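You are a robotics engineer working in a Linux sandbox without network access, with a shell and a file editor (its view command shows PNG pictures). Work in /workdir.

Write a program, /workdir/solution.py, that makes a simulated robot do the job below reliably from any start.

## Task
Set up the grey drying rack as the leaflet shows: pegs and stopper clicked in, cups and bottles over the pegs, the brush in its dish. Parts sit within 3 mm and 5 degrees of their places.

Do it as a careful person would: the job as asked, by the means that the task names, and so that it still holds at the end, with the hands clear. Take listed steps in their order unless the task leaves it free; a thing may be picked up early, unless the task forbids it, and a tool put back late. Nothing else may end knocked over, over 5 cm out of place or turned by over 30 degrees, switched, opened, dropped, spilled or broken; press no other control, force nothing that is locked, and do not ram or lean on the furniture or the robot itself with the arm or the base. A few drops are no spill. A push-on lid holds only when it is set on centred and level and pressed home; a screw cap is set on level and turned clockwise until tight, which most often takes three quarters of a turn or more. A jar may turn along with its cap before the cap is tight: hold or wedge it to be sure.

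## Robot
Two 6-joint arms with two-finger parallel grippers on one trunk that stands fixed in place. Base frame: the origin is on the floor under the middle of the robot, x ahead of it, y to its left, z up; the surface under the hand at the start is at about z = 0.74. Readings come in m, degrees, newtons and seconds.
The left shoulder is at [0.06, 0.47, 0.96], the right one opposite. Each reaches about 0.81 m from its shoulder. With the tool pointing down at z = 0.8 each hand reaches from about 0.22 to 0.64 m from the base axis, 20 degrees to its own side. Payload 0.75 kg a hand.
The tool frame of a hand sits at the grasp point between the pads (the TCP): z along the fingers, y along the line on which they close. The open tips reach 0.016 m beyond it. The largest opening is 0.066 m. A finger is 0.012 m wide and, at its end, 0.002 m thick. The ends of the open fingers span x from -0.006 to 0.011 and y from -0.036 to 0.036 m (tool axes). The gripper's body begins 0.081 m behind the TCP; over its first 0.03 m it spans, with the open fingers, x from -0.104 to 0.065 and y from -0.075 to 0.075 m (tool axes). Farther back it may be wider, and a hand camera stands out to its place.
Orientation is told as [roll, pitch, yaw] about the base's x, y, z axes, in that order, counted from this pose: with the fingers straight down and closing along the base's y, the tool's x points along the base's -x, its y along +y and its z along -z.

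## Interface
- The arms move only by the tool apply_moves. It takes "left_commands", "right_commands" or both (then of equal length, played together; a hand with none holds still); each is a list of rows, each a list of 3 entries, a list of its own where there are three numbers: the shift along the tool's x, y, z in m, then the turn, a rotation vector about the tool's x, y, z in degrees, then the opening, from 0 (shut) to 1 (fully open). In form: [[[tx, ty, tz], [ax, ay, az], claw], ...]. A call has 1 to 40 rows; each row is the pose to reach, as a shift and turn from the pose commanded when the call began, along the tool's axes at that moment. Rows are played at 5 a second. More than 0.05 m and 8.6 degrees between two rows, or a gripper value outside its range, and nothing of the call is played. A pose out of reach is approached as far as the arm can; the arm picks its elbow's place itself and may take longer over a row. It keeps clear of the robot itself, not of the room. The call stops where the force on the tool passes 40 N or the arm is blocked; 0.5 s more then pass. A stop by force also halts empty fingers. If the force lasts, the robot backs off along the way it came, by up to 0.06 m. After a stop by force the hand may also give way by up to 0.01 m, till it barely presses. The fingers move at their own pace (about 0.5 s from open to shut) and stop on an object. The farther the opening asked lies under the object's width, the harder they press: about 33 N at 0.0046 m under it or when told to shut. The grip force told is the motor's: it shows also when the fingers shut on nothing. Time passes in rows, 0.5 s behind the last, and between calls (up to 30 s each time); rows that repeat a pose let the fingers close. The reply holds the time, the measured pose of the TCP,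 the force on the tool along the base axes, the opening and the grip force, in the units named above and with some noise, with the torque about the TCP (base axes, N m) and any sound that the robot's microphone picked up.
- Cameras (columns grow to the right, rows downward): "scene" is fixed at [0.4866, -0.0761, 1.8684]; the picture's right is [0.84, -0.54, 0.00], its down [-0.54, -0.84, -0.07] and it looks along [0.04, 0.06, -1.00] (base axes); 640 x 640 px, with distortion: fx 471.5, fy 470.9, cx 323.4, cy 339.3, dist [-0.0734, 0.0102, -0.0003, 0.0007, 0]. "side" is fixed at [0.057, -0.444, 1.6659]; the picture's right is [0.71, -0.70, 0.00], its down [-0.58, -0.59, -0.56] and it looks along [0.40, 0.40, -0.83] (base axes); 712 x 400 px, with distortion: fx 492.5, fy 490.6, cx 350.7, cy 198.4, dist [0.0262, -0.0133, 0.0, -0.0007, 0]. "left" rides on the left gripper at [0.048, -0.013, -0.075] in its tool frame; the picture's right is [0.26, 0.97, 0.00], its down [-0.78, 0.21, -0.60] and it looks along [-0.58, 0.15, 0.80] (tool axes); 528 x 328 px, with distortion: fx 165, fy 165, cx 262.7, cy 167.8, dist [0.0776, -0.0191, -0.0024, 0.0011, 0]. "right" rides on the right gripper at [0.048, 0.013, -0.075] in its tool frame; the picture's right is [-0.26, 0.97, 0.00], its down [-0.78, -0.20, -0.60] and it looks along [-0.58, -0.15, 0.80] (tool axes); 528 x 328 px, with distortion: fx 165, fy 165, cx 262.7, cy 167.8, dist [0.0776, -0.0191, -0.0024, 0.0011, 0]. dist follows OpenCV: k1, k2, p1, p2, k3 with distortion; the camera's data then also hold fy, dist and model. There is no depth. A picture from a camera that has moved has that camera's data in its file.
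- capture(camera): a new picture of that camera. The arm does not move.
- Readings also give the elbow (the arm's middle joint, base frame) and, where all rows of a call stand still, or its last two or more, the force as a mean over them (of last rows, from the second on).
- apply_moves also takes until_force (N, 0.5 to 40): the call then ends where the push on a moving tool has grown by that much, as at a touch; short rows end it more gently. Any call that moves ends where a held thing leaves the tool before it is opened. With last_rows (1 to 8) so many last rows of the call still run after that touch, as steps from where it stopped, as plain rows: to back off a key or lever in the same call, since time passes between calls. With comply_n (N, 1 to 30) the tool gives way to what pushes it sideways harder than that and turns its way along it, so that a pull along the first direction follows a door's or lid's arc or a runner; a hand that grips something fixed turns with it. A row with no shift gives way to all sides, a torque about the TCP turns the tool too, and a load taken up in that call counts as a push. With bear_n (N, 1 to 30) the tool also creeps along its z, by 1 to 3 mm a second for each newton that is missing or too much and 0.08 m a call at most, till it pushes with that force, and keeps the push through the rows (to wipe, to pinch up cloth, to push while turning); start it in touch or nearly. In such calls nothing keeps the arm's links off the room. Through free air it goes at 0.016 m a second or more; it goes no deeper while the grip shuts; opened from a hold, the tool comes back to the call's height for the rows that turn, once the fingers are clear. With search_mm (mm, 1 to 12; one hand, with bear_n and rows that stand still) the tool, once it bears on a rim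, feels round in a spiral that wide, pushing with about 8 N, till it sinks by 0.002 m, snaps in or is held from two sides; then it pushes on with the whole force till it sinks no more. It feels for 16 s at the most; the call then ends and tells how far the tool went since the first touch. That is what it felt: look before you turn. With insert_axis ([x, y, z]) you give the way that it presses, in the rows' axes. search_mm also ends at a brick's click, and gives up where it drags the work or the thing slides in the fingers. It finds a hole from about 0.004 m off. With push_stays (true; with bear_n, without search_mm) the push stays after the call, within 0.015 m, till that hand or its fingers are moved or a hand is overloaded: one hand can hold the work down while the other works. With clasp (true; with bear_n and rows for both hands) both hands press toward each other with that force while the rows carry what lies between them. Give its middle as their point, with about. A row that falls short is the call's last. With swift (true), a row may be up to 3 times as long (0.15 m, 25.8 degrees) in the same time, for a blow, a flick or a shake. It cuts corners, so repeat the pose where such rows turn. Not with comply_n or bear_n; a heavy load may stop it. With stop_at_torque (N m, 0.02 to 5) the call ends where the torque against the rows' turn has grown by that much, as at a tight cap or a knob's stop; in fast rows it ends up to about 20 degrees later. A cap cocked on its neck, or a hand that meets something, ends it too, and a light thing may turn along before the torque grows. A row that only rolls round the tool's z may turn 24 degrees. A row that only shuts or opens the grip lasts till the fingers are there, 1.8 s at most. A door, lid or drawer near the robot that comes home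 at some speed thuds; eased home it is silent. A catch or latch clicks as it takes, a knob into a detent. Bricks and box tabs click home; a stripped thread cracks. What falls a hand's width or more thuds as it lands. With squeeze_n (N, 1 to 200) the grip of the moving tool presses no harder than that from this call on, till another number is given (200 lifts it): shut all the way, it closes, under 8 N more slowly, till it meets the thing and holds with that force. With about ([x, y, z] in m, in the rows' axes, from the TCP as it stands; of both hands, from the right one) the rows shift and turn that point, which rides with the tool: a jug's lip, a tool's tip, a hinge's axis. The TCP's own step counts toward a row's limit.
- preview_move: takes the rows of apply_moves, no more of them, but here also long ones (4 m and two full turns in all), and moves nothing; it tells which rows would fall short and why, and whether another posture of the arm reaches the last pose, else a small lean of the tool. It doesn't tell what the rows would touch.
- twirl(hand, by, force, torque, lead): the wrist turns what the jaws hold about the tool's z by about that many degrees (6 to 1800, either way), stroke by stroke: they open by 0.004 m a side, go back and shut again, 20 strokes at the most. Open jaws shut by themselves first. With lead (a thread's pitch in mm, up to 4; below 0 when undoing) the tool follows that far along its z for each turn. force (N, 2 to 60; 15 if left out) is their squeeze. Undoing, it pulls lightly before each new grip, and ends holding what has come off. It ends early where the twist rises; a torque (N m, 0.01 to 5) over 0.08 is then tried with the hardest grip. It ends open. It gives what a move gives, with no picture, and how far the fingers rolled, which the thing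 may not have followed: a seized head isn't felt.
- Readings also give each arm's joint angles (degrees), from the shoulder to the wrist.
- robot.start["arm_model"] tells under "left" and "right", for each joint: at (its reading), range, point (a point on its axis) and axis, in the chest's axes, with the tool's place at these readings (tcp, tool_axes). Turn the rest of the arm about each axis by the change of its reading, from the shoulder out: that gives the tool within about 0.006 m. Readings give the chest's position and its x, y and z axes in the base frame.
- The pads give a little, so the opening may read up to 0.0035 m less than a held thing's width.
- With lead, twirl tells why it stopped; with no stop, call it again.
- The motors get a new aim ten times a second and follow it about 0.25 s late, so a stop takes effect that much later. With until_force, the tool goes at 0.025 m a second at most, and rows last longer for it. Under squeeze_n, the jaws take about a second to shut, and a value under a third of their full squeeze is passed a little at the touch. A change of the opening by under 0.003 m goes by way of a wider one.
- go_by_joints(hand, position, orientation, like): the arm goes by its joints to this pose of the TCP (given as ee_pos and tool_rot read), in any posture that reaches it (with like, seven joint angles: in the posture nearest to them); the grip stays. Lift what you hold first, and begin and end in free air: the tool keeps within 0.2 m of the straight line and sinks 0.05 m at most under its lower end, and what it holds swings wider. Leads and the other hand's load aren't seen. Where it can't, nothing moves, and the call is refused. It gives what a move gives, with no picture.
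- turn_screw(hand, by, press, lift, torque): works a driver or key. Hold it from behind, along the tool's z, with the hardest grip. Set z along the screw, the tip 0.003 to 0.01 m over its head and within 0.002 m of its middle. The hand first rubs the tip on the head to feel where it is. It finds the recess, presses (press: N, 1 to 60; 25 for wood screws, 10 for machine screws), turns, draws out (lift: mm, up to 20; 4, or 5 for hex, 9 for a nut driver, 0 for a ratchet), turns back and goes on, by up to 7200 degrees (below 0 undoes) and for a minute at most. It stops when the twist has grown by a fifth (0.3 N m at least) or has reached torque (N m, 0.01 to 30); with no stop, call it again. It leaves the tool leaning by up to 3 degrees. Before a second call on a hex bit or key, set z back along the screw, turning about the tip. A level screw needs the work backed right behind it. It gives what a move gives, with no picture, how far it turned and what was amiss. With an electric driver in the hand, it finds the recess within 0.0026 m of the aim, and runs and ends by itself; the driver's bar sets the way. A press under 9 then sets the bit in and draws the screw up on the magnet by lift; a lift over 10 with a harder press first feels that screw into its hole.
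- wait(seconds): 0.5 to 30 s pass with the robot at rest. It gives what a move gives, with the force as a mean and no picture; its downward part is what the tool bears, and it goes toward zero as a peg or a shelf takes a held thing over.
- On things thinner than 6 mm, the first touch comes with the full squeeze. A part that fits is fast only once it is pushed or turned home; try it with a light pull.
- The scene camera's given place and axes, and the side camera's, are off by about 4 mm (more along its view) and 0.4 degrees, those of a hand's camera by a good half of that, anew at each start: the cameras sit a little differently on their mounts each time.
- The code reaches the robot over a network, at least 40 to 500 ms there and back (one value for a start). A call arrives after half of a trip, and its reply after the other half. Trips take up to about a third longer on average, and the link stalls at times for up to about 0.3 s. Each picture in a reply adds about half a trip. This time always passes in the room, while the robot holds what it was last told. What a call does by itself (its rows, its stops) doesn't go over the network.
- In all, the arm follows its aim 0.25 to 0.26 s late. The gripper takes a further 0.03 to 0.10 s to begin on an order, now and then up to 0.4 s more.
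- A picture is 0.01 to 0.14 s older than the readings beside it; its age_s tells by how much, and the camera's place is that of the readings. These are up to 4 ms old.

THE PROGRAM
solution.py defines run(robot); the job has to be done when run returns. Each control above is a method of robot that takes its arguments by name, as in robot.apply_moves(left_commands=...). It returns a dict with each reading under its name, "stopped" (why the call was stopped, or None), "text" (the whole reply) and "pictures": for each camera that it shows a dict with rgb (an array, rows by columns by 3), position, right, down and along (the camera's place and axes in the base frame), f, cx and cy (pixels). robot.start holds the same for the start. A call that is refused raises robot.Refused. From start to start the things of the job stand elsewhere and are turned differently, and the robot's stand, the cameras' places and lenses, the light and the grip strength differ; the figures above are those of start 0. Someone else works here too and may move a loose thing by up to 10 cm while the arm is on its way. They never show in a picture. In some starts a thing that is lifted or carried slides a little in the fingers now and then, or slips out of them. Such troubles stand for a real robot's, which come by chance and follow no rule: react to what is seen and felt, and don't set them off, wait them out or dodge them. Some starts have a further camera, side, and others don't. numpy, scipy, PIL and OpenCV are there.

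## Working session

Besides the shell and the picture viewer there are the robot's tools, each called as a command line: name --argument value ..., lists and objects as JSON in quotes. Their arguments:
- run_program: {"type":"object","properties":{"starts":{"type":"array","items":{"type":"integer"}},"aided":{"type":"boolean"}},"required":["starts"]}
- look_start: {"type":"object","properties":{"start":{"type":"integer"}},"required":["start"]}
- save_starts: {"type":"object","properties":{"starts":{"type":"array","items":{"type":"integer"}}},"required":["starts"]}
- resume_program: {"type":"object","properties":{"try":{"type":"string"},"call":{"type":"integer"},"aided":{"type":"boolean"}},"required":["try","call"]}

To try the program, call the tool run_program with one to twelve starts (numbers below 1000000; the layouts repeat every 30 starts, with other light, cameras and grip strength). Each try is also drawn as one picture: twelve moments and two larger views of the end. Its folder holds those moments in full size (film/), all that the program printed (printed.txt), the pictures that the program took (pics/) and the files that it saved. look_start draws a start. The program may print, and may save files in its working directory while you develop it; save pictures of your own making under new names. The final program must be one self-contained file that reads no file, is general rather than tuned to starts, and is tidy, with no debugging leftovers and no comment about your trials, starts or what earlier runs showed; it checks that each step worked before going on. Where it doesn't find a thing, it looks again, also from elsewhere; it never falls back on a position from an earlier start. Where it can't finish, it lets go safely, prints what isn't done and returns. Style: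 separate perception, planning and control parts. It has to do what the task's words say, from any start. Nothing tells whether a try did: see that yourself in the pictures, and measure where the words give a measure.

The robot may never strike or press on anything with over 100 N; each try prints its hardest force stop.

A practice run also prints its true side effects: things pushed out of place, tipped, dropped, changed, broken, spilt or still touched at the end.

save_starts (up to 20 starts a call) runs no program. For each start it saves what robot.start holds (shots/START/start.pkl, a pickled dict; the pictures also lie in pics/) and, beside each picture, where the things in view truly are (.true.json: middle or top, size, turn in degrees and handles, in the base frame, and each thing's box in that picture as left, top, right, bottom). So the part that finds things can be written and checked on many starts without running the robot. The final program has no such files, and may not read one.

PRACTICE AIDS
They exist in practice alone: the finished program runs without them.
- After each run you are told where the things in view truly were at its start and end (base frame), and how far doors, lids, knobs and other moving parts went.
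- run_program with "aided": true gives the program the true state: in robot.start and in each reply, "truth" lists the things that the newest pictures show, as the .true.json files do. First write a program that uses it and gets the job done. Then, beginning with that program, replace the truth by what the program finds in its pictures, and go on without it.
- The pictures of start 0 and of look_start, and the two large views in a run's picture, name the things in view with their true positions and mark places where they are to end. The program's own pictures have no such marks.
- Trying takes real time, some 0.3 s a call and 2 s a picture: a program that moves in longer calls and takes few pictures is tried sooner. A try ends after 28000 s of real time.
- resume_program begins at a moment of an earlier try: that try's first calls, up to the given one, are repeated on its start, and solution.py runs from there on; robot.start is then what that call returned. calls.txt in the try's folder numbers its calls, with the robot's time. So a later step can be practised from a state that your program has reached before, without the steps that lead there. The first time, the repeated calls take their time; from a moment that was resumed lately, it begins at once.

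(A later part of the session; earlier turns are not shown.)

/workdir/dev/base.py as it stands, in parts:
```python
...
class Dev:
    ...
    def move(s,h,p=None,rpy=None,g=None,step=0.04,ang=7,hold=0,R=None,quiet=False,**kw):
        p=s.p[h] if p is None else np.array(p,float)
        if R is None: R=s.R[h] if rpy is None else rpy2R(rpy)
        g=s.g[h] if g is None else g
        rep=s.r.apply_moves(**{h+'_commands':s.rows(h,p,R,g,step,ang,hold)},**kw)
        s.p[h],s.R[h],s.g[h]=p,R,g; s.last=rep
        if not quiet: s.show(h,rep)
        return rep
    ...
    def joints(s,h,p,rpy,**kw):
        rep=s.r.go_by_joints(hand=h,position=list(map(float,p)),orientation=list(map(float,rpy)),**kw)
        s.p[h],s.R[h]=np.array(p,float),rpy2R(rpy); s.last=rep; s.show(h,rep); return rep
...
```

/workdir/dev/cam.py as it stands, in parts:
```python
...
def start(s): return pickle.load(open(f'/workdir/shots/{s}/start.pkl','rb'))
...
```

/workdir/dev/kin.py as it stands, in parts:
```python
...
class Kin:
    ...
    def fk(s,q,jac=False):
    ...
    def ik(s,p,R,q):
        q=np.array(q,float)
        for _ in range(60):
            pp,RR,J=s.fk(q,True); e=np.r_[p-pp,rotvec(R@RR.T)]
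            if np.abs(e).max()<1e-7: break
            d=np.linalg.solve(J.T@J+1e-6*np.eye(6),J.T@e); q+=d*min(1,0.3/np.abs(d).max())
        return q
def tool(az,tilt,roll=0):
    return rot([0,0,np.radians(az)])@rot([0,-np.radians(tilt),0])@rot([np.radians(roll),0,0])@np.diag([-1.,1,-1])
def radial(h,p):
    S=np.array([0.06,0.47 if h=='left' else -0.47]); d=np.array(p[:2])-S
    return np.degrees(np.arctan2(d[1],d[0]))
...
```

run_program --starts '[0,1,2]'

```text
start 0: the program ran to its end; ended at 366 s after 297 calls; force stops 0; side effects: none; picture: runs/004_start0/film.png
truly, at the start (base frame, m): grey drying rack middle [0.534, 0.021, 0.753], turned -90.0 degrees; yellow espresso cup middle [0.463, -0.351, 0.772], turned -88.0 degrees; blue espresso cup middle [0.467, -0.434, 0.772], turned -88.0 degrees; orange espresso cup middle [0.46, -0.268, 0.772], turned -88.0 degrees; orange espresso cup middle [0.546, -0.265, 0.772], turned -88.0 degrees; yellow espresso cup middle [0.549, -0.348, 0.772], turned -88.0 degrees; blue espresso cup middle [0.553, -0.431, 0.772], turned -88.0 degrees; pink drinking bottle middle [0.674, -0.403, 0.814], turned -88.0 degrees; purple drinking bottle middle [0.669, -0.283, 0.814], turned -88.0 degrees; white brush dish middle [0.588, 0.264, 0.756], turned -92.0 degrees; round pot brush middle [0.588, 0.409, 0.777], turned -92.0 degrees; short white peg middle [0.438, 0.422, 0.766], turned -92.0 degrees; short white peg middle [0.436, 0.344, 0.766], turned -92.0 degrees; short white peg middle [0.433, 0.266, 0.766], turned -92.0 degrees; short white peg middle [0.51, 0.42, 0.766], turned -92.0 degrees; short white peg middle [0.508, 0.342, 0.766], turned -92.0 degrees
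truly, at the end (base frame, m): grey drying rack middle [0.534, 0.021, 0.753], turned -90.0 degrees; yellow espresso cup middle [0.463, -0.351, 0.772], turned -88.0 degrees; blue espresso cup middle [0.467, -0.434, 0.772], turned -88.0 degrees; orange espresso cup middle [0.46, -0.268, 0.772], turned -88.0 degrees; orange espresso cup middle [0.546, -0.265, 0.772], turned -88.0 degrees; yellow espresso cup middle [0.549, -0.348, 0.772], turned -88.0 degrees; blue espresso cup middle [0.553, -0.431, 0.772], turned -88.0 degrees; pink drinking bottle middle [0.674, -0.403, 0.814], turned -88.0 degrees; purple drinking bottle middle [0.669, -0.283, 0.814], turned -88.0 degrees; white brush dish middle [0.588, 0.264, 0.756], turned -92.0 degrees; round pot brush middle [0.588, 0.409, 0.777], turned -92.0 degrees; short white peg middle [0.438, 0.422, 0.766], turned -92.0 degrees; short white peg middle [0.436, 0.344, 0.766], turned -92.0 degrees; short white peg middle [0.433, 0.266, 0.766], turned -92.0 degrees; short white peg middle [0.51, 0.42, 0.766], turned -92.0 degrees; short white peg middle [0.508, 0.342, 0.766], turned -92.0 degrees
1.9 right cmd [ 0.25 -0.42  1.  ] [0. 0. 0.] got [0.2499, -0.4201, 0.9982] [-0.3, 0.6, 0.1] F [6.9, 2.6, 4.5] gap 0.066 0.0 stop None []
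4.0 left cmd [0.25 0.42 1.  ] [0. 0. 0.] got [0.2497, 0.4196, 0.9977] [0.4, 0.7, -0.2] F [7.0, -2.2, 3.0] gap 0.066 0.1 stop None []

start 1: the program ran to its end; ended at 337 s after 297 calls; force stops 0; side effects: none; picture: runs/004_start1/film.png
truly, at the start (base frame, m): grey drying rack middle [0.555, 0.017, 0.753], turned -94.0 degrees; yellow espresso cup middle [0.46, -0.353, 0.772], turned -91.0 degrees; blue espresso cup middle [0.458, -0.436, 0.772], turned -91.0 degrees; orange espresso cup middle [0.462, -0.27, 0.772], turned -91.0 degrees; orange espresso cup middle [0.548, -0.272, 0.772], turned -91.0 degrees; yellow espresso cup middle [0.546, -0.355, 0.772], turned -91.0 degrees; blue espresso cup middle [0.544, -0.438, 0.772], turned -91.0 degrees; pink drinking bottle middle [0.667, -0.417, 0.814], turned -91.0 degrees; purple drinking bottle middle [0.669, -0.297, 0.814], turned -91.0 degrees; white brush dish middle [0.64, 0.301, 0.756], turned -88.0 degrees; round pot brush middle [0.63, 0.446, 0.777], turned -88.0 degrees; short white peg middle [0.48, 0.449, 0.766], turned -88.0 degrees; short white peg middle [0.482, 0.371, 0.766], turned -88.0 degrees; short white peg middle [0.485, 0.293, 0.766], turned -88.0 degrees; short white peg middle [0.552, 0.452, 0.766], turned -88.0 degrees; short white peg middle [0.554, 0.374, 0.766], turned -88.0 degrees
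truly, at the end (base frame, m): grey drying rack middle [0.555, 0.017, 0.753], turned -94.0 degrees; yellow espresso cup middle [0.46, -0.353, 0.772], turned -91.0 degrees; blue espresso cup middle [0.458, -0.436, 0.772], turned -91.0 degrees; orange espresso cup middle [0.462, -0.27, 0.772], turned -91.0 degrees; orange espresso cup middle [0.548, -0.272, 0.772], turned -91.0 degrees; yellow espresso cup middle [0.546, -0.355, 0.772], turned -91.0 degrees; blue espresso cup middle [0.544, -0.438, 0.772], turned -91.0 degrees; pink drinking bottle middle [0.667, -0.417, 0.814], turned -91.0 degrees; purple drinking bottle middle [0.669, -0.297, 0.814], turned -91.0 degrees; white brush dish middle [0.64, 0.301, 0.756], turned -88.0 degrees; round pot brush middle [0.63, 0.446, 0.777], turned -88.0 degrees; short white peg middle [0.48, 0.449, 0.766], turned -88.0 degrees; short white peg middle [0.482, 0.371, 0.766], turned -88.0 degrees; short white peg middle [0.485, 0.293, 0.766], turned -88.0 degrees; short white peg middle [0.552, 0.452, 0.766], turned -88.0 degrees; short white peg middle [0.554, 0.374, 0.766], turned -88.0 degrees
1.9 right cmd [ 0.25 -0.42  1.  ] [0. 0. 0.] got [0.2496, -0.4191, 0.9983] [-0.2, 0.8, 0.2] F [6.0, 2.2, 4.0] gap 0.0661 0.1 stop None []
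4.1 left cmd [0.25 0.42 1.  ] [0. 0. 0.] got [0.25, 0.4191, 0.9976] [0.4, 0.8, 0.0] F [6.9, -3.4, 3.5] gap 0.0661 0.2 stop None []

start 2: the program ran to its end; ended at 276 s after 297 calls; force stops 0; side effects: none; picture: runs/004_start2/film.png
truly, at the start (base frame, m): grey drying rack middle [0.531, 0.006, 0.753], turned -91.0 degrees; yellow espresso cup middle [0.42, -0.316, 0.772], turned -87.0 degrees; blue espresso cup middle [0.425, -0.399, 0.772], turned -87.0 degrees; orange espresso cup middle [0.415, -0.234, 0.772], turned -87.0 degrees; orange espresso cup middle [0.501, -0.229, 0.772], turned -87.0 degrees; yellow espresso cup middle [0.506, -0.311, 0.772], turned -87.0 degrees; blue espresso cup middle [0.51, -0.394, 0.772], turned -87.0 degrees; pink drinking bottle middle [0.631, -0.364, 0.814], turned -87.0 degrees; purple drinking bottle middle [0.624, -0.244, 0.814], turned -87.0 degrees; white brush dish middle [0.594, 0.256, 0.756], turned -86.0 degrees; round pot brush middle [0.578, 0.401, 0.777], turned -86.0 degrees; short white peg middle [0.428, 0.397, 0.766], turned -86.0 degrees; short white peg middle [0.433, 0.32, 0.766], turned -86.0 degrees; short white peg middle [0.439, 0.242, 0.766], turned -86.0 degrees; short white peg middle [0.499, 0.403, 0.766], turned -86.0 degrees; short white peg middle [0.505, 0.325, 0.766], turned -86.0 degrees
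truly, at the end (base frame, m): grey drying rack middle [0.531, 0.006, 0.753], turned -91.0 degrees; yellow espresso cup middle [0.42, -0.316, 0.772], turned -87.0 degrees; blue espresso cup middle [0.425, -0.399, 0.772], turned -87.0 degrees; orange espresso cup middle [0.415, -0.234, 0.772], turned -87.0 degrees; orange espresso cup middle [0.501, -0.229, 0.772], turned -87.0 degrees; yellow espresso cup middle [0.506, -0.311, 0.772], turned -87.0 degrees; blue espresso cup middle [0.51, -0.394, 0.772], turned -87.0 degrees; pink drinking bottle middle [0.631, -0.364, 0.814], turned -87.0 degrees; purple drinking bottle middle [0.624, -0.244, 0.814], turned -87.0 degrees; white brush dish middle [0.594, 0.256, 0.756], turned -86.0 degrees; round pot brush middle [0.578, 0.401, 0.777], turned -86.0 degrees; short white peg middle [0.428, 0.397, 0.766], turned -86.0 degrees; short white peg middle [0.433, 0.32, 0.766], turned -86.0 degrees; short white peg middle [0.439, 0.242, 0.766], turned -86.0 degrees; short white peg middle [0.499, 0.403, 0.766], turned -86.0 degrees; short white peg middle [0.505, 0.325, 0.766], turned -86.0 degrees
2.0 right cmd [ 0.25 -0.42  1.  ] [0. 0. 0.] got [0.25, -0.4196, 0.998] [-0.1, 0.7, 0.3] F [6.7, 2.4, 3.7] gap 0.0659 0.0 stop None []
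3.9 left cmd [0.25 0.42 1.  ] [0. 0. 0.] got [0.2496, 0.4187, 0.9975] [0.0, 0.9, -0.2] F [5.7, -2.1, 2.9] gap 0.0659 0.1 stop None []
```

```bash
cd /workdir; cat > tmp/fr.py <<'E'
import sys; sys.path.insert(0,'dev')
from cam import *; from kin import *
np.set_printoptions(precision=2,suppress=True,linewidth=200)
R0=np.diag([-1.,1.,-1.])
def rpy2R(rpy): return Rot.from_euler('xyz',rpy,degrees=True).as_matrix()@R0
s=int(sys.argv[1]); st=start(s); rec=pickle.load(open(f'runs/004_start{s}/rec.pkl','rb'))
h=sys.argv[2]; K=Kin(st,h); qp=K.q0
for hh,tag,p,R,rep in rec:
    if hh!=h: continue
    qr=np.radians(rep[h+'_joint angles'])[K.idx]
    qm=K.ik(np.array(rep[h+'_ee_pos']),rpy2R(rep[h+'_tool_rot']),qr); qc=K.ik(p,R,qr)
    _,_,J=K.fk(qm,True); tau=J.T@np.r_[rep[h+'_wrist_force'],rep[h+'_ft_torque']]
    if tag in sys.argv[3:]: print(tag[:3],'dq',np.degrees(qm-qp),'e',np.degrees(qc-qm),'tau',tau,'dp',(np.array(rep[h+'_ee_pos'])-p)*1000)
    qp=qm
E
python3 tmp/fr.py 0 left big; python3 tmp/fr.py 0 left hyst | head -40
```

```text
big dq [ -0.55  19.42  -6.79  -0.75 -22.92 -40.5 ] e [-0.12 -0.48 -0.5   0.26 -0.54 -0.45] tau [-0.42  0.58  3.33 -0.24  2.25 -0.06] dp [-4.65  3.79 -6.99]
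big dq [  3.8    5.67 -14.76   0.25  18.48  12.35] e [-0.28 -0.73 -0.15  0.19 -0.05 -0.07] tau [-0.19  0.82  3.86 -0.18  2.47 -0.05] dp [-2.93  0.43 -7.14]
big dq [  0.05  12.36 -20.82  -1.    -0.74  -6.64] e [ 0.18  0.38 -2.5  -0.01  0.79 -0.36] tau [0.03 1.66 4.77 0.11 3.72 0.02] dp [-4.37  7.13 -9.78]
big dq [  3.36  -3.26  12.48   0.7  -31.02  -6.91] e [ 0.26 -2.17 -0.16 -0.06 -0.33  0.19] tau [ 0.17  1.83 -3.06 -0.12 -2.41 -0.1 ] dp [ -1.67   6.31 -25.66]
big dq [ -3.98  -5.9    6.18 -16.32   9.32  35.69] e [ 0.06 -2.45  0.53 -0.47 -0.24  0.3 ] tau [ 0.19  1.64 -2.1   0.   -2.16  0.05] dp [ -1.53   1.14 -22.  ]
big dq [ 14.3    1.08  -3.88  12.79  -5.   -28.74] e [-0.21 -0.24 -1.55  0.04  0.61 -0.14] tau [-0.42  0.98  4.09 -0.06  2.41 -0.05] dp [ -4.85   4.14 -11.87]
big dq [-5.77  5.98 -1.23 -4.21  1.66 10.97] e [ 0.07  0.06 -1.66 -0.04  0.38  0.03] tau [-0.62  1.1   3.96  0.1   2.34  0.02] dp [-3.96  6.57 -9.  ]
big dq [ -5.18   7.07 -15.44   0.4    5.53  -2.21] e [ 0.15 -0.6  -0.57  0.1  -0.28 -0.05] tau [-0.55  0.42  2.91 -0.12  2.37 -0.08] dp [ -1.46   5.07 -10.87]
big dq [ 6.4  -6.01  5.1   8.23 21.54 -6.76] e [-0.11 -2.01 -0.39  0.15 -0.15 -0.09] tau [-0.07  1.58 -0.33 -0.11 -1.14 -0.02] dp [ -4.06   5.32 -21.37]
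big dq [ -7.     2.52 -11.88  -1.76  -0.5    0.4 ] e [ 0.37 -0.32 -0.85 -0.31 -0.08  0.45] tau [0.17 1.32 4.28 0.24 3.57 0.05] dp [-0.6   5.3  -8.67]
big dq [-5.39 -3.62  9.   -4.95 -6.63 11.6 ] e [ 0.1  -2.19 -0.07  0.12 -0.53 -0.08] tau [ 0.08 -0.67 -5.13 -0.08 -3.88  0.05] dp [ -2.69   4.91 -23.42]
big dq [  1.14 -15.84  33.34   7.    -3.2   -0.43] e [ 0.37 -2.09  0.58  0.1  -0.46  0.22] tau [-0.09  0.67 -3.39 -0.21 -2.64 -0.08] dp [  0.7    3.89 -13.63]
big dq [  7.38  -2.88  -2.04  -6.84 -18.02  -8.82] e [-0.16 -1.75 -0.58  0.36 -0.79 -0.84] tau [-0.47  3.03  1.02  0.06  0.02  0.09] dp [ -4.98   6.06 -20.72]
big dq [ -7.58  14.01 -28.58   4.51  22.5   -3.6 ] e [-0.   -0.24 -0.87 -0.11 -0.   -0.04] tau [ 0.07  1.29  4.53  0.02  3.05 -0.05] dp [-3.26  2.89 -7.74]
big dq [ 15.18  -4.4   20.12 -10.45 -10.4   34.26] e [-0.05 -2.18  0.63 -0.71 -0.74  0.85] tau [ 0.86  0.52 -3.71  0.07 -2.57  0.07] dp [ -3.35   2.36 -17.3 ]
big dq [ -5.66  18.09 -35.22  -4.51   4.89  -6.51] e [ 0.13 -0.56 -0.37 -0.29 -0.14  0.04] tau [-1.21  1.44  4.46  0.28  3.43  0.11] dp [-1.18  3.1  -9.17]
big dq [-10.89  -8.6    8.54  15.32  13.25 -25.81] e [ 0.13 -1.53 -1.57  0.    0.65 -0.12] tau [-0.08  1.24 -1.91 -0.15 -2.51 -0.03] dp [ -4.02   5.79 -24.52]
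big dq [ 20.    -9.6   24.41 -16.88 -25.23  28.97] e [-0.28 -1.94 -0.58 -0.16  0.2  -0.05] tau [ 0.78  0.74 -3.67 -0.01 -2.6   0.09] dp [ -5.55   3.72 -22.84]
big dq [-21.26  -4.8    1.14  17.15  16.46 -28.1 ] e [ 0.17 -1.36 -0.77  0.02 -0.1  -0.11] tau [ 0.24  1.54  0.5   0.07 -0.24  0.01] dp [ -3.68   5.71 -16.47]
big dq [  3.52  17.14 -25.72   2.31  11.96 -11.8 ] e [-0.12 -0.29 -0.87  0.1  -0.04 -0.44] tau [ 0.09  1.84  4.76 -0.07  3.49 -0.01] dp [-3.99  2.97 -7.6 ]
big dq [ 13.14  -3.38   2.97  -6.71 -12.36  16.11] e [-0.35 -2.89  0.46  0.13 -0.98 -0.14] tau [ 0.29  3.38  1.11  0.23 -0.38  0.02] dp [ -5.58   3.43 -29.27]
big dq [  0.97 -13.89  22.99  -2.42  -0.56  22.63] e [ 0.03 -1.91  0.1  -0.27 -0.27  0.47] tau [ 0.4   0.15 -4.29 -0.24 -3.27 -0.07] dp [ -2.07   2.82 -17.26]
big dq [-17.01  -7.3   17.78   8.79 -19.74 -40.61] e [-0.35 -2.42  1.11  0.53 -1.09 -0.83] tau [-0.23  0.39 -4.   -0.19 -2.42 -0.08] dp [ -2.3  -0.4 -16.3]
hys dq [-0.02 -0.33  0.18  0.01 -0.04 -0.02] e [-0.33 -2.29  0.82  0.52 -0.73 -0.81] tau [-0.1   0.66 -3.47 -0.11 -2.31 -0.06] dp [ -2.4  -0.1 -16.3]
hys dq [ 0.02 -0.31  0.14  0.04 -0.03 -0.1 ] e [-0.35 -2.17  0.57  0.49 -0.4  -0.71] tau [ 0.28  1.16 -2.95 -0.1  -2.32 -0.11] dp [ -2.7  -0.2 -16.3]
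hys dq [-0.02 -0.34  0.03  0.01  0.31 -0.03] e [-0.34 -2.02  0.42  0.48 -0.4  -0.68] tau [ 0.73  1.11 -3.33  0.06 -2.58 -0.08] dp [ -3.    0.3 -15.8]
hys dq [ 0.04 -0.21  0.06 -0.01  0.35  0.04] e [-0.37 -2.01  0.24  0.49 -0.43 -0.72] tau [ 0.18  1.64 -2.31 -0.06 -2.09 -0.05] dp [ -4.    0.9 -16.7]
hys dq [-0.03 -0.14  0.01  0.07  0.23 -0.18] e [-0.34 -2.06  0.11  0.42 -0.34 -0.54] tau [ 0.3   1.78 -1.72 -0.02 -1.77 -0.06] dp [ -4.3   1.4 -17.8]
hys dq [-0.03 -0.33  0.1   0.02  0.23 -0.04] e [-0.31 -1.92 -0.12  0.41 -0.26 -0.5 ] tau [ 0.48  1.75 -1.47  0.01 -1.6  -0.07] dp [ -4.7   2.1 -17.7]
hys dq [ 0.01 -0.02 -0.04 -0.    0.05  0.01] e [-0.32 -1.71  0.04  0.41 -0.63 -0.52] tau [ 0.44  1.48 -1.09  0.01 -0.9  -0.07] dp [ -4.7   2.  -15.4]
hys dq [ 0.04  0.06 -0.12 -0.02 -0.24  0.06] e [-0.36 -1.58  0.28  0.43 -0.7  -0.57] tau [ 0.49 -0.05 -2.46  0.05 -1.34 -0.02] dp [ -3.9   0.8 -13. ]
hys dq [-0.07 -0.05  0.28  0.03 -0.52 -0.09] e [-0.28 -1.33  0.12  0.4  -0.49 -0.48] tau [ 0.5  -0.37 -2.63  0.02 -1.33 -0.08] dp [ -3.4   1.1 -11.5]
hys dq [-0.03 -0.04  0.15  0.17 -0.51 -0.15] e [-0.26 -1.09  0.09  0.24 -0.3  -0.33] tau [-0.   -0.74 -2.28 -0.16 -1.04 -0.1 ] dp [-2.9  0.4 -9.4]
hys dq [ 0.02  0.03  0.18 -0.01 -0.31  0.03] e [-0.28 -0.92  0.02  0.25 -0.3  -0.36] tau [ 0.02 -0.89 -2.04 -0.1  -0.83 -0.06] dp [-3.1  0.4 -8.3]
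hys dq [-0.05 -0.03  0.12  0.18 -0.29 -0.19] e [-0.23 -0.7   0.01  0.07 -0.31 -0.17] tau [ 0.34 -1.23 -1.87 -0.04 -0.63 -0.07] dp [-2.9  0.2 -6.4]
hys dq [-0.06  0.05 -0.02  0.03 -0.24 -0.09] e [-0.17 -0.55  0.14  0.03 -0.39 -0.08] tau [ 0.15 -2.38 -1.95 -0.03 -0.41 -0.05] dp [-2.   0.  -4.5]
hys dq [ 0.01  0.02  0.25 -0.01 -0.36  0.01] e [-0.18 -0.36 -0.    0.04 -0.33 -0.1 ] tau [-0.16 -2.18 -1.84 -0.16 -0.39 -0.07] dp [-2.3  0.2 -3.6]
hys dq [-0.    0.16  0.13 -0.   -0.29  0.  ] e [-0.18 -0.32 -0.03  0.04 -0.35 -0.1 ] tau [ 0.25 -2.32 -1.64 -0.06 -0.23 -0.06] dp [-2.4  0.3 -3.4]
hys dq [-0.01  0.09  0.21  0.01 -0.3  -0.01] e [-0.17 -0.21 -0.14  0.03 -0.35 -0.08] tau [ 0.08 -1.94 -1.29 -0.06 -0.12 -0.04] dp [-2.7  0.7 -3. ]
hys dq [-0.    0.23  0.14  0.   -0.27 -0.  ] e [-0.17 -0.23 -0.18  0.03 -0.38 -0.08] tau [ 0.26 -1.68 -0.52 -0.03  0.26 -0.08] dp [-3.   1.  -3.5]
hys dq [-0.06  0.06 -0.02  0.03  1.16 -0.09] e [-0.1  -1.32 -0.68 -0.   -0.01  0.01] tau [ 0.22  1.42  1.07  0.01  0.1  -0.03] dp [ -5.4   4.  -15.2]
hys dq [ 0.02 -0.03 -0.14 -0.01  0.06  0.03] e [-0.12 -0.97 -1.08  0.01  0.15 -0.02] tau [ 0.26  2.3   2.78 -0.02  0.94 -0.06] dp [ -6.43   4.79 -14.3 ]
hys dq [ 0.02  0.03 -0.57 -0.01  0.24  0.03] e [-0.15 -0.68 -1.06  0.02  0.14 -0.05] tau [ 0.38  1.08  2.44  0.02  1.03 -0.05] dp [ -6.07   4.19 -11.7 ]
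hys dq [-0.04 -0.02 -0.66  0.02  0.28 -0.06] e [-0.1  -0.34 -0.95 -0.    0.09  0.  ] tau [-0.03  0.71  3.28 -0.04  1.68 -0.03] dp [-5.    3.58 -8.2 ]
hys dq [-0.01  0.22 -0.65  0.    0.33 -0.01] e [-0.1  -0.24 -0.85 -0.   -0.01  0.01] tau [-0.18  0.38  3.26 -0.08  1.77 -0.03] dp [-4.64  3.28 -6.9 ]
hys dq [ 0.02  0.29 -0.46 -0.01  0.17  0.03] e [-0.12 -0.21 -0.95  0.01  0.05 -0.02] tau [ 0.3   0.69  3.69 -0.05  1.93 -0.08] dp [-4.97  3.37 -7.1 ]
hys dq [ 0.    0.29 -0.57 -0.    0.28  0.  ] e [-0.12 -0.17 -0.94  0.01  0.01 -0.02] tau [ 0.16  0.69  3.52 -0.    1.84 -0.05] dp [-5.    3.36 -6.8 ]
hys dq [ 0.    0.02 -0.04 -0.    0.02  0.  ] e [-0.12 -0.52 -0.34  0.01 -0.24 -0.02] tau [ 0.28 -0.62 -0.61  0.03 -0.16 -0.03] dp [-3.47  1.87 -6.8 ]
hys dq [ 0.01  0.02  0.12 -0.   -0.04  0.01] e [-0.13 -0.86  0.09  0.01 -0.43 -0.03] tau [ 0.33 -1.22 -2.45  0.06 -1.03 -0.01] dp [-2.54  0.88 -7.6 ]
hys dq [ 0.01 -0.    0.58 -0.   -0.28  0.01] e [-0.14 -1.18  0.06  0.01 -0.39 -0.04] tau [ 0.1  -1.13 -3.02  0.   -1.41 -0.02] dp [ -3.     1.28 -10.5 ]
hys dq [ 0.01 -0.05  0.55 -0.   -0.2   0.01] e [-0.14 -1.45  0.06  0.02 -0.41 -0.05] tau [ 0.8   0.09 -3.03  0.11 -1.7  -0.05] dp [ -3.47   1.69 -12.9 ]
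hys dq [-0.01  0.04  0.31 -0.15 -0.05  0.11] e [-0.13 -1.81  0.3   0.17 -0.59 -0.15] tau [-0.1   0.76 -3.19 -0.07 -1.99 -0.04] dp [ -3.03   1.89 -14.9 ]
hys dq [-0.01 -0.21  0.69  0.01 -0.38 -0.02] e [-0.12 -1.92  0.15  0.17 -0.43 -0.14] tau [-0.01  1.2  -3.52 -0.05 -2.29 -0.02] dp [ -3.4   2.4 -16.4]
hys dq [-0.01 -0.34  0.56  0.17 -0.11 -0.14] e [-0.1  -1.89  0.14 -0.   -0.55  0.  ] tau [ 0.16  0.98 -3.06 -0.07 -1.95 -0.07] dp [ -3.87   2.51 -16.3 ]
hys dq [ 0.01 -0.18  0.38 -0.   -0.2   0.01] e [-0.11 -2.03  0.3   0.   -0.57 -0.  ] tau [-0.16  1.05 -3.61 -0.07 -2.29 -0.03] dp [ -3.43   2.01 -16.6 ]
hys dq [-0.   -0.45  0.71  0.   -0.26 -0.01] e [-0.11 -1.9   0.12 -0.   -0.52  0.  ] tau [-0.55  0.7  -3.48 -0.2  -2.15 -0.04] dp [ -3.9    2.52 -16.3 ]
hys dq [-0.04 -0.25  0.6   0.02 -0.35 -0.06] e [-0.06 -1.96  0.06 -0.02 -0.39  0.06] tau [ 0.07  1.11 -3.2   0.04 -2.05  0.02] dp [ -3.76   2.82 -17.  ]
hys dq [ 0.02 -0.48  0.59 -0.01 -0.2   0.03] e [-0.09 -1.79 -0.   -0.01 -0.4   0.02] tau [ 0.4   0.68 -3.63  0.05 -2.18 -0.05] dp [ -3.93   2.73 -15.8 ]
hys dq [ 0.   -0.   -1.64 -0.    0.64  0.01] e [-0.09 -0.21 -1.04 -0.01  0.06  0.02] tau [ 0.23  0.65  3.25 -0.03  1.66 -0.06] dp [-5.3  4.  -7.6]
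hys dq [-0.1   0.01 -0.1  -0.11  0.1  -0.01] e [-0.25 -0.22 -0.94  0.25 -0.04 -0.33] tau [ 0.08  0.65  3.25 -0.09  1.66 -0.07] dp [-5.69  3.17 -7.2 ]
hys dq [-0.34  0.1  -0.15  0.18 -0.05 -0.46] e [-0.18 -0.32 -0.8   0.22  0.02 -0.24] tau [ 0.09  0.71  3.8  -0.05  1.96 -0.05] dp [-4.69  2.93 -7.2 ]
hys dq [-0.16  0.06 -0.15  0.08  0.09 -0.21] e [-0.29 -0.37 -0.66  0.28 -0.07 -0.39] tau [ 0.28  0.65  3.83 -0.05  2.01 -0.08] dp [-4.88  2.   -7.  ]
hys dq [-0.28  0.02 -0.06  0.15  0.04 -0.38] e [-0.27 -0.39 -0.61  0.28 -0.1  -0.37] tau [ 0.69 -0.46  1.23  0.03  0.78 -0.09] dp [-4.68  1.96 -6.9 ]
```

```bash
cd /workdir; cat > dev/e3.py <<'E'
def run(robot):
    np.set_printoptions(precision=2,suppress=True,linewidth=200)
    d=Dev(robot); h='left'; K=Kin(robot.start,h); st={'q':K.q0}
    out=open('out.txt','w')
    def note(tag,rep):
        qr=np.radians(rep[h+'_joint angles'])[K.idx]
        qm=K.ik(np.array(rep[h+'_ee_pos']),rpy2R(rep[h+'_tool_rot']),qr); qc=K.ik(d.p[h],d.R[h],qr)
        print('%5.1f %-6s'%(rep['clock'],tag),'dq',np.degrees(qm-st['q']),'e',np.degrees(qc-qm),'dp',(np.array(rep[h+'_ee_pos'])-d.p[h])*1000,'F',rep[h+'_wrist_force'],file=out); st['q']=qm
    def mv(p,R,tag,**kw): note(tag,d.move(h,p,R=R,quiet=True,**kw))
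    d.joints('right',[0.25,-0.42,1.0],[0,0,0]); d.joints('left',[0.3,0.2,1.0],[0,0,0])
    p=np.array([0.40,0.05,0.84]);R=tool(radial(h,p),20)
    mv(p,R,'down')
    for i in range(3): note('wait',robot.wait(seconds=1))
    for i in range(3): mv(p,R,'zero')
    p=p+[0,0,0.06]; mv(p,R,'up')
    for i in range(3): note('wait',robot.wait(seconds=1))
    for i in range(3): mv(p,R,'zero')
    mv(p,R,'zero10',hold=10)
    q=K.ik(p,R,st['q'])
    for j in (0,1,2,4):
        for k in (0.5,1,1.5,2,2.5,3,3.5,3,2.5,2,1.5,1,0.5,0):
            qq=q.copy(); qq[j]+=np.radians(k)*(0.4 if j==0 else 1); pp,RR=K.fk(qq); mv(pp,RR,'j%d %.1f'%(j,k))
    out.close()
E
cat dev/base.py dev/kin.py dev/e3.py > solution.py
```

```text
(no output)
```

run_program --starts '[1]'

```text
start 1: the program ran to its end; ended at 87 s after 73 calls; force stops 0; side effects: none; picture: runs/005_start1/film.png
truly, at the start (base frame, m): grey drying rack middle [0.555, 0.017, 0.753], turned -94.0 degrees; yellow espresso cup middle [0.46, -0.353, 0.772], turned -91.0 degrees; blue espresso cup middle [0.458, -0.436, 0.772], turned -91.0 degrees; orange espresso cup middle [0.462, -0.27, 0.772], turned -91.0 degrees; orange espresso cup middle [0.548, -0.272, 0.772], turned -91.0 degrees; yellow espresso cup middle [0.546, -0.355, 0.772], turned -91.0 degrees; blue espresso cup middle [0.544, -0.438, 0.772], turned -91.0 degrees; pink drinking bottle middle [0.667, -0.417, 0.814], turned -91.0 degrees; purple drinking bottle middle [0.669, -0.297, 0.814], turned -91.0 degrees; white brush dish middle [0.64, 0.301, 0.756], turned -88.0 degrees; round pot brush middle [0.63, 0.446, 0.777], turned -88.0 degrees; short white peg middle [0.48, 0.449, 0.766], turned -88.0 degrees; short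 white peg middle [0.482, 0.371, 0.766], turned -88.0 degrees; short white peg middle [0.485, 0.293, 0.766], turned -88.0 degrees; short white peg middle [0.552, 0.452, 0.766], turned -88.0 degrees; short white peg middle [0.554, 0.374, 0.766], turned -88.0 degrees
truly, at the end (base frame, m): grey drying rack middle [0.555, 0.017, 0.753], turned -94.0 degrees; yellow espresso cup middle [0.46, -0.353, 0.772], turned -91.0 degrees; blue espresso cup middle [0.458, -0.436, 0.772], turned -91.0 degrees; orange espresso cup middle [0.462, -0.27, 0.772], turned -91.0 degrees; orange espresso cup middle [0.548, -0.272, 0.772], turned -91.0 degrees; yellow espresso cup middle [0.546, -0.355, 0.772], turned -91.0 degrees; blue espresso cup middle [0.544, -0.438, 0.772], turned -91.0 degrees; pink drinking bottle middle [0.667, -0.417, 0.814], turned -91.0 degrees; purple drinking bottle middle [0.669, -0.297, 0.814], turned -91.0 degrees; white brush dish middle [0.64, 0.301, 0.756], turned -88.0 degrees; round pot brush middle [0.63, 0.446, 0.777], turned -88.0 degrees; short white peg middle [0.48, 0.449, 0.766], turned -88.0 degrees; short white peg middle [0.482, 0.371, 0.766], turned -88.0 degrees; short white peg middle [0.485, 0.293, 0.766], turned -88.0 degrees; short white peg middle [0.552, 0.452, 0.766], turned -88.0 degrees; short white peg middle [0.554, 0.374, 0.766], turned -88.0 degrees
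1.9 right cmd [ 0.25 -0.42  1.  ] [0. 0. 0.] got [0.2497, -0.4187, 0.9985] [-0.1, 0.7, 0.2] F [6.2, 2.0, 3.4] gap 0.0661 0.1 stop None []
3.5 left cmd [0.3 0.2 1. ] [0. 0. 0.] got [0.2995, 0.1986, 0.9911] [1.2, 1.0, -0.2] F [8.0, -10.4, 1.7] gap 0.0661 0.2 stop None []
```

```bash
cd /workdir; cat runs/005*/out.txt
```

```text
  5.9 down   dq [ -0.18  19.63  14.54  -0.56 -53.44 -50.31] e [-0.17 -0.23 -1.29  0.55 -0.09 -0.87] dp [-5.6  6.4 -9.5] F [-7.6, 8.3, 2.5]
  7.8 wait   dq [ 0.02  0.24 -0.42  0.34 -0.02 -0.63] e [-0.18 -0.48 -0.86  0.2  -0.06 -0.24] dp [-5.   4.2 -9.4] F [-3.3, 4.2, 2.7]
  9.6 wait   dq [-0.03  0.02 -0.03  0.17 -0.09 -0.16] e [-0.15 -0.49 -0.83  0.03  0.03 -0.08] dp [-4.8  3.8 -9.3] F [-4.5, 3.6, 2.3]
 11.5 wait   dq [-0.    0.03 -0.04  0.    0.01 -0.  ] e [-0.15 -0.53 -0.79  0.03  0.02 -0.08] dp [-4.7  3.7 -9.4] F [-3.4, 4.1, 2.2]
 12.6 zero   dq [-0.01  0.01 -0.02  0.    0.01 -0.01] e [-0.14 -0.54 -0.78  0.02  0.01 -0.06] dp [-4.6  3.7 -9.4] F [-2.6, 5.2, 1.6]
 13.6 zero   dq [0. 0. 0. 0. 0. 0.] e [-0.14 -0.54 -0.78  0.02  0.01 -0.06] dp [-4.6  3.7 -9.4] F [-3.9, 3.8, 2.1]
 14.7 zero   dq [ 0.01 -0.02  0.02 -0.05  0.    0.14] e [-0.15 -0.51 -0.8   0.08  0.01 -0.21] dp [-4.6  3.8 -9.3] F [-2.9, 3.6, 1.9]
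 15.9 up     dq [-0.03 -3.75 -3.69  0.03  8.84 -0.06] e [-0.12 -1.86 -0.91  0.05  0.08 -0.15] dp [ -5.1   4.8 -22.8] F [1.5, -1.1, -7.0]
 17.8 wait   dq [ 0.02 -0.18  0.1  -0.01  0.08  0.03] e [-0.14 -1.69 -1.01  0.06 -0.   -0.18] dp [ -5.6   5.1 -21.8] F [3.0, -3.2, -6.4]
 19.6 wait   dq [-0.01 -0.04 -0.1   0.01  0.04 -0.02] e [-0.12 -1.65 -0.91  0.05 -0.04 -0.16] dp [ -5.2   4.8 -20.9] F [3.3, -2.9, -6.6]
 21.4 wait   dq [-0.   -0.07  0.02  0.   -0.05 -0.  ] e [-0.12 -1.58 -0.93  0.05  0.01 -0.16] dp [ -5.1   4.7 -20.3] F [2.7, -3.3, -4.9]
 22.5 zero   dq [-0.   -0.01 -0.07  0.    0.08 -0.  ] e [-0.12 -1.57 -0.86  0.05 -0.07 -0.16] dp [ -5.    4.6 -19.9] F [3.0, -3.6, -5.4]
 23.6 zero   dq [ 0.02 -0.07  0.05 -0.01 -0.09  0.03] e [-0.15 -1.5  -0.91  0.06  0.01 -0.19] dp [ -5.1   4.4 -19.5] F [3.0, -3.6, -5.9]
 24.6 zero   dq [-0.    0.   -0.07  0.    0.06 -0.  ] e [-0.14 -1.5  -0.85  0.06 -0.05 -0.19] dp [ -5.    4.3 -19.2] F [2.5, -3.4, -5.7]
 27.7 zero10 dq [-0.01 -0.05 -0.09  0.    0.05 -0.01] e [-0.14 -1.45 -0.75  0.06 -0.1  -0.18] dp [ -4.7   4.  -18.2] F [2.5, -3.9, -5.6]
 28.7 j0 0.5 dq [ 0.07 -0.01 -0.04 -0.03  0.05  0.08] e [-0.01 -1.44 -0.71  0.09 -0.15 -0.26] dp [ -3.63   4.78 -17.9 ] F [3.8, -4.9, -3.8]
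 29.8 j0 1.0 dq [ 0.04 -0.08  0.11 -0.07 -0.13 -0.1 ] e [ 0.15 -1.36 -0.82  0.16 -0.02 -0.16] dp [ -2.36   5.86 -17.7 ] F [2.9, -2.8, -3.1]
 30.8 j0 1.5 dq [ 0.26 -0.02 -0.02  0.15 -0.16 -0.13] e [ 0.09 -1.34 -0.8   0.01  0.14 -0.03] dp [ -2.68   4.74 -17.2 ] F [5.3, -6.1, -2.5]
 31.9 j0 2.0 dq [ 0.07  0.02 -0.03 -0.03 -0.09  0.09] e [ 0.22 -1.36 -0.77  0.04  0.23 -0.11] dp [ -1.4   5.2 -17.1] F [1.2, -0.9, -3.6]
 33.0 j0 2.5 dq [ 0.19 -0.05 -0.01 -0.09  0.25 -0.04] e [ 0.22 -1.31 -0.76  0.13 -0.02 -0.07] dp [ -1.62   5.97 -16.9 ] F [-0.9, 0.5, -3.2]
 34.0 j0 3.0 dq [ 0.29  0.05 -0.15  0.    0.1  -0.01] e [ 0.13 -1.36 -0.62  0.12 -0.12 -0.06] dp [ -2.03   5.13 -16.6 ] F [2.5, -2.0, -2.2]
 35.1 j0 3.5 dq [ 0.06 -0.02 -0.03  0.28  0.05 -0.23] e [ 0.27 -1.34 -0.59 -0.16 -0.17  0.17] dp [ -1.53   5.48 -16.3 ] F [-0.1, -0.1, -2.0]
 36.1 j0 3.0 dq [ 0.03 -0.07  0.1   0.07 -0.13 -0.2 ] e [ 0.04 -1.27 -0.69 -0.23 -0.04  0.37] dp [ -3.43   4.03 -16.1 ] F [-2.1, 2.1, -2.2]
 37.2 j0 2.5 dq [ 0.03  0.02 -0.28 -0.27  0.16  0.49] e [-0.19 -1.29 -0.41  0.04 -0.2  -0.13] dp [ -4.02   2.37 -14.8 ] F [-4.5, 6.7, -3.0]
 38.2 j0 2.0 dq [-0.13  0.01 -0.06  0.01  0.05 -0.03] e [-0.27 -1.3  -0.35  0.03 -0.25 -0.09] dp [ -4.5   1.8 -14.6] F [-4.2, 3.6, -2.7]
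 39.3 j0 1.5 dq [-0.21 -0.04 -0.08 -0.13  0.02  0.07] e [-0.25 -1.27 -0.27  0.16 -0.27 -0.16] dp [ -3.88   1.74 -13.8 ] F [-4.6, 4.9, -1.5]
 40.3 j0 1.0 dq [-0.17 -0.03  0.02  0.03  0.   -0.08] e [-0.29 -1.24 -0.29  0.13 -0.27 -0.08] dp [ -4.26   1.56 -13.7 ] F [-2.8, 2.2, -2.7]
 41.4 j0 0.5 dq [-0.19  0.07 -0.16 -0.09  0.09 -0.03] e [-0.3  -1.31 -0.13  0.23 -0.36 -0.06] dp [ -3.83   1.28 -13.5 ] F [-1.8, 2.7, -1.4]
 42.4 j0 0.0 dq [-0.13  0.   -0.02 -0.12  0.02  0.06] e [-0.37 -1.31 -0.11  0.35 -0.38 -0.11] dp [ -4.1   1.  -13.4] F [0.0, 0.7, 0.2]
 43.5 j1 0.5 dq [-0.08  0.02 -0.03 -0.05 -0.29  0.15] e [-0.29 -0.83 -0.07  0.4  -0.09 -0.26] dp [-2.36  0.28 -8.39] F [1.6, -2.7, 2.5]
 44.5 j1 1.0 dq [-0.23  0.04  0.14  0.27 -0.28 -0.49] e [-0.06 -0.37 -0.21  0.13  0.19  0.23] dp [-0.79  0.62 -4.58] F [0.2, -1.6, 5.2]
 45.6 j1 1.5 dq [-0.01  0.65  0.02 -0.12  0.24  0.36] e [-0.05 -0.52 -0.23  0.25 -0.05 -0.13] dp [-1.2   1.74 -6.27] F [-4.2, 4.4, 1.5]
 46.7 j1 2.0 dq [-0.14  0.29  0.04  0.59 -0.03 -0.53] e [ 0.09 -0.31 -0.27 -0.34 -0.02  0.4 ] dp [-1.28  1.52 -4.48] F [-2.0, 3.2, 3.2]
 47.7 j1 2.5 dq [-0.02  0.41 -0.07 -0.22  0.06  0.04] e [ 0.11 -0.21 -0.21 -0.12 -0.08  0.36] dp [-0.53  1.77 -3.29] F [0.3, -0.2, 4.4]
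 48.8 j1 3.0 dq [ 0.01  0.49  0.03 -0.01  0.08  0.01] e [ 0.1  -0.2  -0.24 -0.11 -0.16  0.35] dp [-0.86  2.09 -3.4 ] F [-1.6, 1.5, 3.6]
 49.8 j1 3.5 dq [ 0.    0.62 -0.01 -0.    0.09  0.  ] e [ 0.1  -0.32 -0.23 -0.11 -0.25  0.35] dp [-1.17  2.47 -4.52] F [-4.1, 5.0, 2.0]
 50.9 j1 3.0 dq [ 0.02 -0.02  0.06 -0.24  0.16  0.08] e [ 0.08 -0.8  -0.29  0.13 -0.41  0.27] dp [-1.86  3.99 -9.5 ] F [-5.3, 8.0, -0.8]
 51.9 j1 2.5 dq [ 0.01  0.01 -0.02 -0.08  0.01  0.25] e [ 0.06 -1.31 -0.27  0.21 -0.42  0.01] dp [ -2.23   4.57 -14.19] F [1.0, -0.4, -1.5]
 53.0 j1 2.0 dq [-0.05 -0.05  0.04  0.28 -0.09 -0.24] e [ 0.11 -1.76 -0.3  -0.07 -0.33  0.25] dp [ -2.78   4.82 -18.58] F [6.0, -7.8, -4.3]
 54.0 j1 1.5 dq [ 0.02 -0.35 -0.19 -0.04 -0.26  0.15] e [ 0.09 -1.91 -0.12 -0.03 -0.07  0.1 ] dp [ -1.7    3.34 -18.67] F [9.4, -11.7, -3.3]
 55.0 j1 1.0 dq [-0.   -0.44  0.09  0.    0.24 -0.  ] e [ 0.09 -1.97 -0.21 -0.03 -0.31  0.1 ] dp [ -2.49   4.32 -20.08] F [7.6, -8.6, -4.8]
 56.1 j1 0.5 dq [-0.   -0.42 -0.04 -0.22  0.06  0.05] e [ 0.1  -2.05 -0.18  0.19 -0.37  0.06] dp [ -1.96   4.68 -20.69] F [7.0, -8.7, -6.2]
 57.3 j1 0.0 dq [-0.01 -0.54  0.14  0.32 -0.01 -0.03] e [ 0.11 -2.01 -0.32 -0.13 -0.37  0.08] dp [ -2.9   4.6 -21.2] F [6.1, -6.9, -4.6]
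 58.4 j2 0.5 dq [ 0.04 -0.14  0.17 -0.38 -0.32  0.19] e [ 0.07 -1.87  0.01  0.24 -0.04 -0.11] dp [ -0.56   2.67 -17.48] F [9.6, -11.7, -3.8]
 59.4 j2 1.0 dq [ 0.04 -0.03  0.34  0.12  0.29 -0.03] e [ 0.02 -1.84  0.17  0.13 -0.33 -0.07] dp [ -1.2    2.33 -16.48] F [8.1, -11.0, -2.7]
 60.4 j2 1.5 dq [ 0.01 -0.12  0.96  0.09 -0.14  0.05] e [ 0.01 -1.72 -0.29  0.04 -0.19 -0.12] dp [ -2.73   3.66 -17.81] F [10.4, -12.2, -3.6]
 61.5 j2 2.0 dq [-0.03 -0.05  0.55  0.01 -0.1  -0.03] e [ 0.04 -1.67 -0.34  0.03 -0.09 -0.09] dp [ -2.54   3.77 -17.45] F [10.0, -12.0, -2.3]
 62.5 j2 2.5 dq [ 0.04  0.01  0.42 -0.15 -0.02  0.13] e [-0.   -1.68 -0.26  0.17 -0.06 -0.22] dp [ -2.23   3.46 -16.93] F [9.8, -11.5, -2.5]
 63.7 j2 3.0 dq [-0.05 -0.09  0.81  0.05 -0.31 -0.17] e [ 0.05 -1.58 -0.57  0.12  0.25 -0.04] dp [ -2.41   4.13 -17.42] F [6.2, -7.7, -4.1]
 64.7 j2 3.5 dq [0.02 0.   0.07 0.09 0.33 0.06] e [ 0.02 -1.58 -0.14  0.03 -0.07 -0.1 ] dp [ -1.98   2.89 -15.24] F [7.4, -9.1, -2.9]
 65.7 j2 3.0 dq [ 0.01 -0.   -0.04 -0.    0.04  0.01] e [ 0.02 -1.58 -0.61  0.03 -0.11 -0.11] dp [ -3.71   4.93 -17.92] F [6.4, -7.6, -3.8]
 66.8 j2 2.5 dq [ 0.01 -0.02 -0.71 -0.    0.53  0.01] e [ 0.01 -1.56 -0.4   0.03 -0.65 -0.12] dp [ -4.03   5.26 -17.13] F [-1.0, 2.0, -4.7]
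 67.8 j2 2.0 dq [ 0.05 -0.07 -0.26 -0.19 -0.28  0.27] e [-0.04 -1.49 -0.64  0.22 -0.37 -0.38] dp [ -4.14   5.47 -17.75] F [2.0, -2.2, -4.7]
 69.0 j2 1.5 dq [-0.05  0.01 -0.84  0.15  0.23 -0.14] e [ 0.01 -1.5  -0.29  0.07 -0.61 -0.24] dp [ -3.33   4.56 -16.21] F [1.3, -1.0, -3.6]
 70.2 j2 1.0 dq [-0.   -0.03 -0.14  0.   -0.03 -0.  ] e [ 0.01 -1.47 -0.65  0.07 -0.58 -0.24] dp [ -4.4    5.93 -18.08] F [-0.9, 2.3, -4.1]
 71.3 j2 0.5 dq [ 0.04 -0.05 -0.54 -0.02 -0.21  0.05] e [-0.03 -1.42 -0.62  0.09 -0.37 -0.29] dp [ -3.96   4.87 -17.28] F [-0.9, 1.1, -3.6]
 72.4 j2 0.0 dq [-0.01 -0.01 -0.44 -0.36  0.05  0.13] e [-0.02 -1.41 -0.68  0.45 -0.42 -0.42] dp [ -3.4   5.8 -17.7] F [-0.4, 1.7, -3.4]
 73.5 j4 0.5 dq [-0.02 -0.03 -0.08  0.41  0.   -0.29] e [ 0.   -1.38 -0.6   0.04  0.08 -0.13] dp [ -2.77   3.62 -16.41] F [3.7, -3.9, -3.6]
 74.6 j4 1.0 dq [-0.02 -0.02 -0.01  0.27  0.63 -0.19] e [ 0.02 -1.36 -0.58 -0.23 -0.05  0.06] dp [ -3.43   3.54 -16.24] F [1.3, -1.9, -4.7]
 75.6 j4 1.5 dq [ 0.01 -0.02 -0.01 -0.13  0.23  0.09] e [ 0.01 -1.35 -0.57 -0.09  0.22 -0.03] dp [ -2.59   2.96 -15.68] F [2.1, -1.8, -4.2]
 76.7 j4 2.0 dq [-0.03  0.03 -0.38 -0.08  1.25 -0.07] e [ 0.04 -1.38 -0.19 -0.01 -0.53  0.04] dp [ -2.55   3.67 -14.43] F [-2.7, 4.1, -4.5]
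 77.8 j4 2.5 dq [ 0.01 -0.05  0.03  0.12  0.42 -0.07] e [ 0.03 -1.32 -0.23 -0.14 -0.45  0.1 ] dp [ -2.81   3.28 -14.  ] F [-1.4, 1.1, -3.5]
 78.8 j4 3.0 dq [ 0.01 -0.02 -0.   -0.   -0.07  0.02] e [ 0.01 -1.3  -0.22 -0.13  0.12  0.09] dp [ -1.66   1.69 -13.19] F [7.9, -9.7, -1.0]
 79.8 j4 3.5 dq [ 0.04 -0.02  0.06 -0.27  0.56  0.21] e [-0.03 -1.28 -0.28  0.14  0.07 -0.12] dp [ -1.71   2.29 -13.39] F [4.4, -4.2, -1.4]
 80.9 j4 3.0 dq [-0.    0.03 -0.13  0.    0.3  -0.01] e [-0.03 -1.31 -0.15  0.14 -0.73 -0.12] dp [ -2.96   3.89 -13.69] F [-4.3, 5.3, -3.3]
 81.9 j4 2.5 dq [ 0.02 -0.03  0.07 -0.01 -0.73  0.03] e [-0.05 -1.28 -0.22  0.15 -0.5  -0.15] dp [ -2.81   3.38 -13.6 ] F [1.5, -2.5, -1.2]
 83.0 j4 2.0 dq [-0.02 -0.05  0.    0.   -0.55 -0.02] e [-0.03 -1.23 -0.22  0.14 -0.45 -0.13] dp [ -2.55   3.27 -13.13] F [1.8, -2.1, -0.9]
 84.0 j4 1.5 dq [-0.01  0.04 -0.03 -0.   -0.71 -0.  ] e [-0.03 -1.27 -0.19  0.14 -0.24 -0.13] dp [ -1.99   2.66 -13.18] F [5.9, -7.3, -0.8]
 85.1 j4 1.0 dq [-0.   -0.01 -0.01  0.    0.02 -0.  ] e [-0.03 -1.26 -0.18  0.14 -0.76 -0.13] dp [ -3.03   3.94 -13.64] F [-4.3, 4.8, -3.9]
 86.1 j4 0.5 dq [-0.02 -0.06  0.02  0.01 -0.66 -0.02] e [-0.01 -1.2  -0.2   0.14 -0.6  -0.11] dp [ -2.57   3.62 -13.11] F [-1.7, 0.8, -1.9]
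 87.1 j4 0.0 dq [ 0.01  0.07 -0.11 -0.01 -0.56  0.02] e [-0.02 -1.27 -0.09  0.14 -0.54 -0.12] dp [ -2.2   3.  -13.1] F [2.5, -4.0, -1.6]
```

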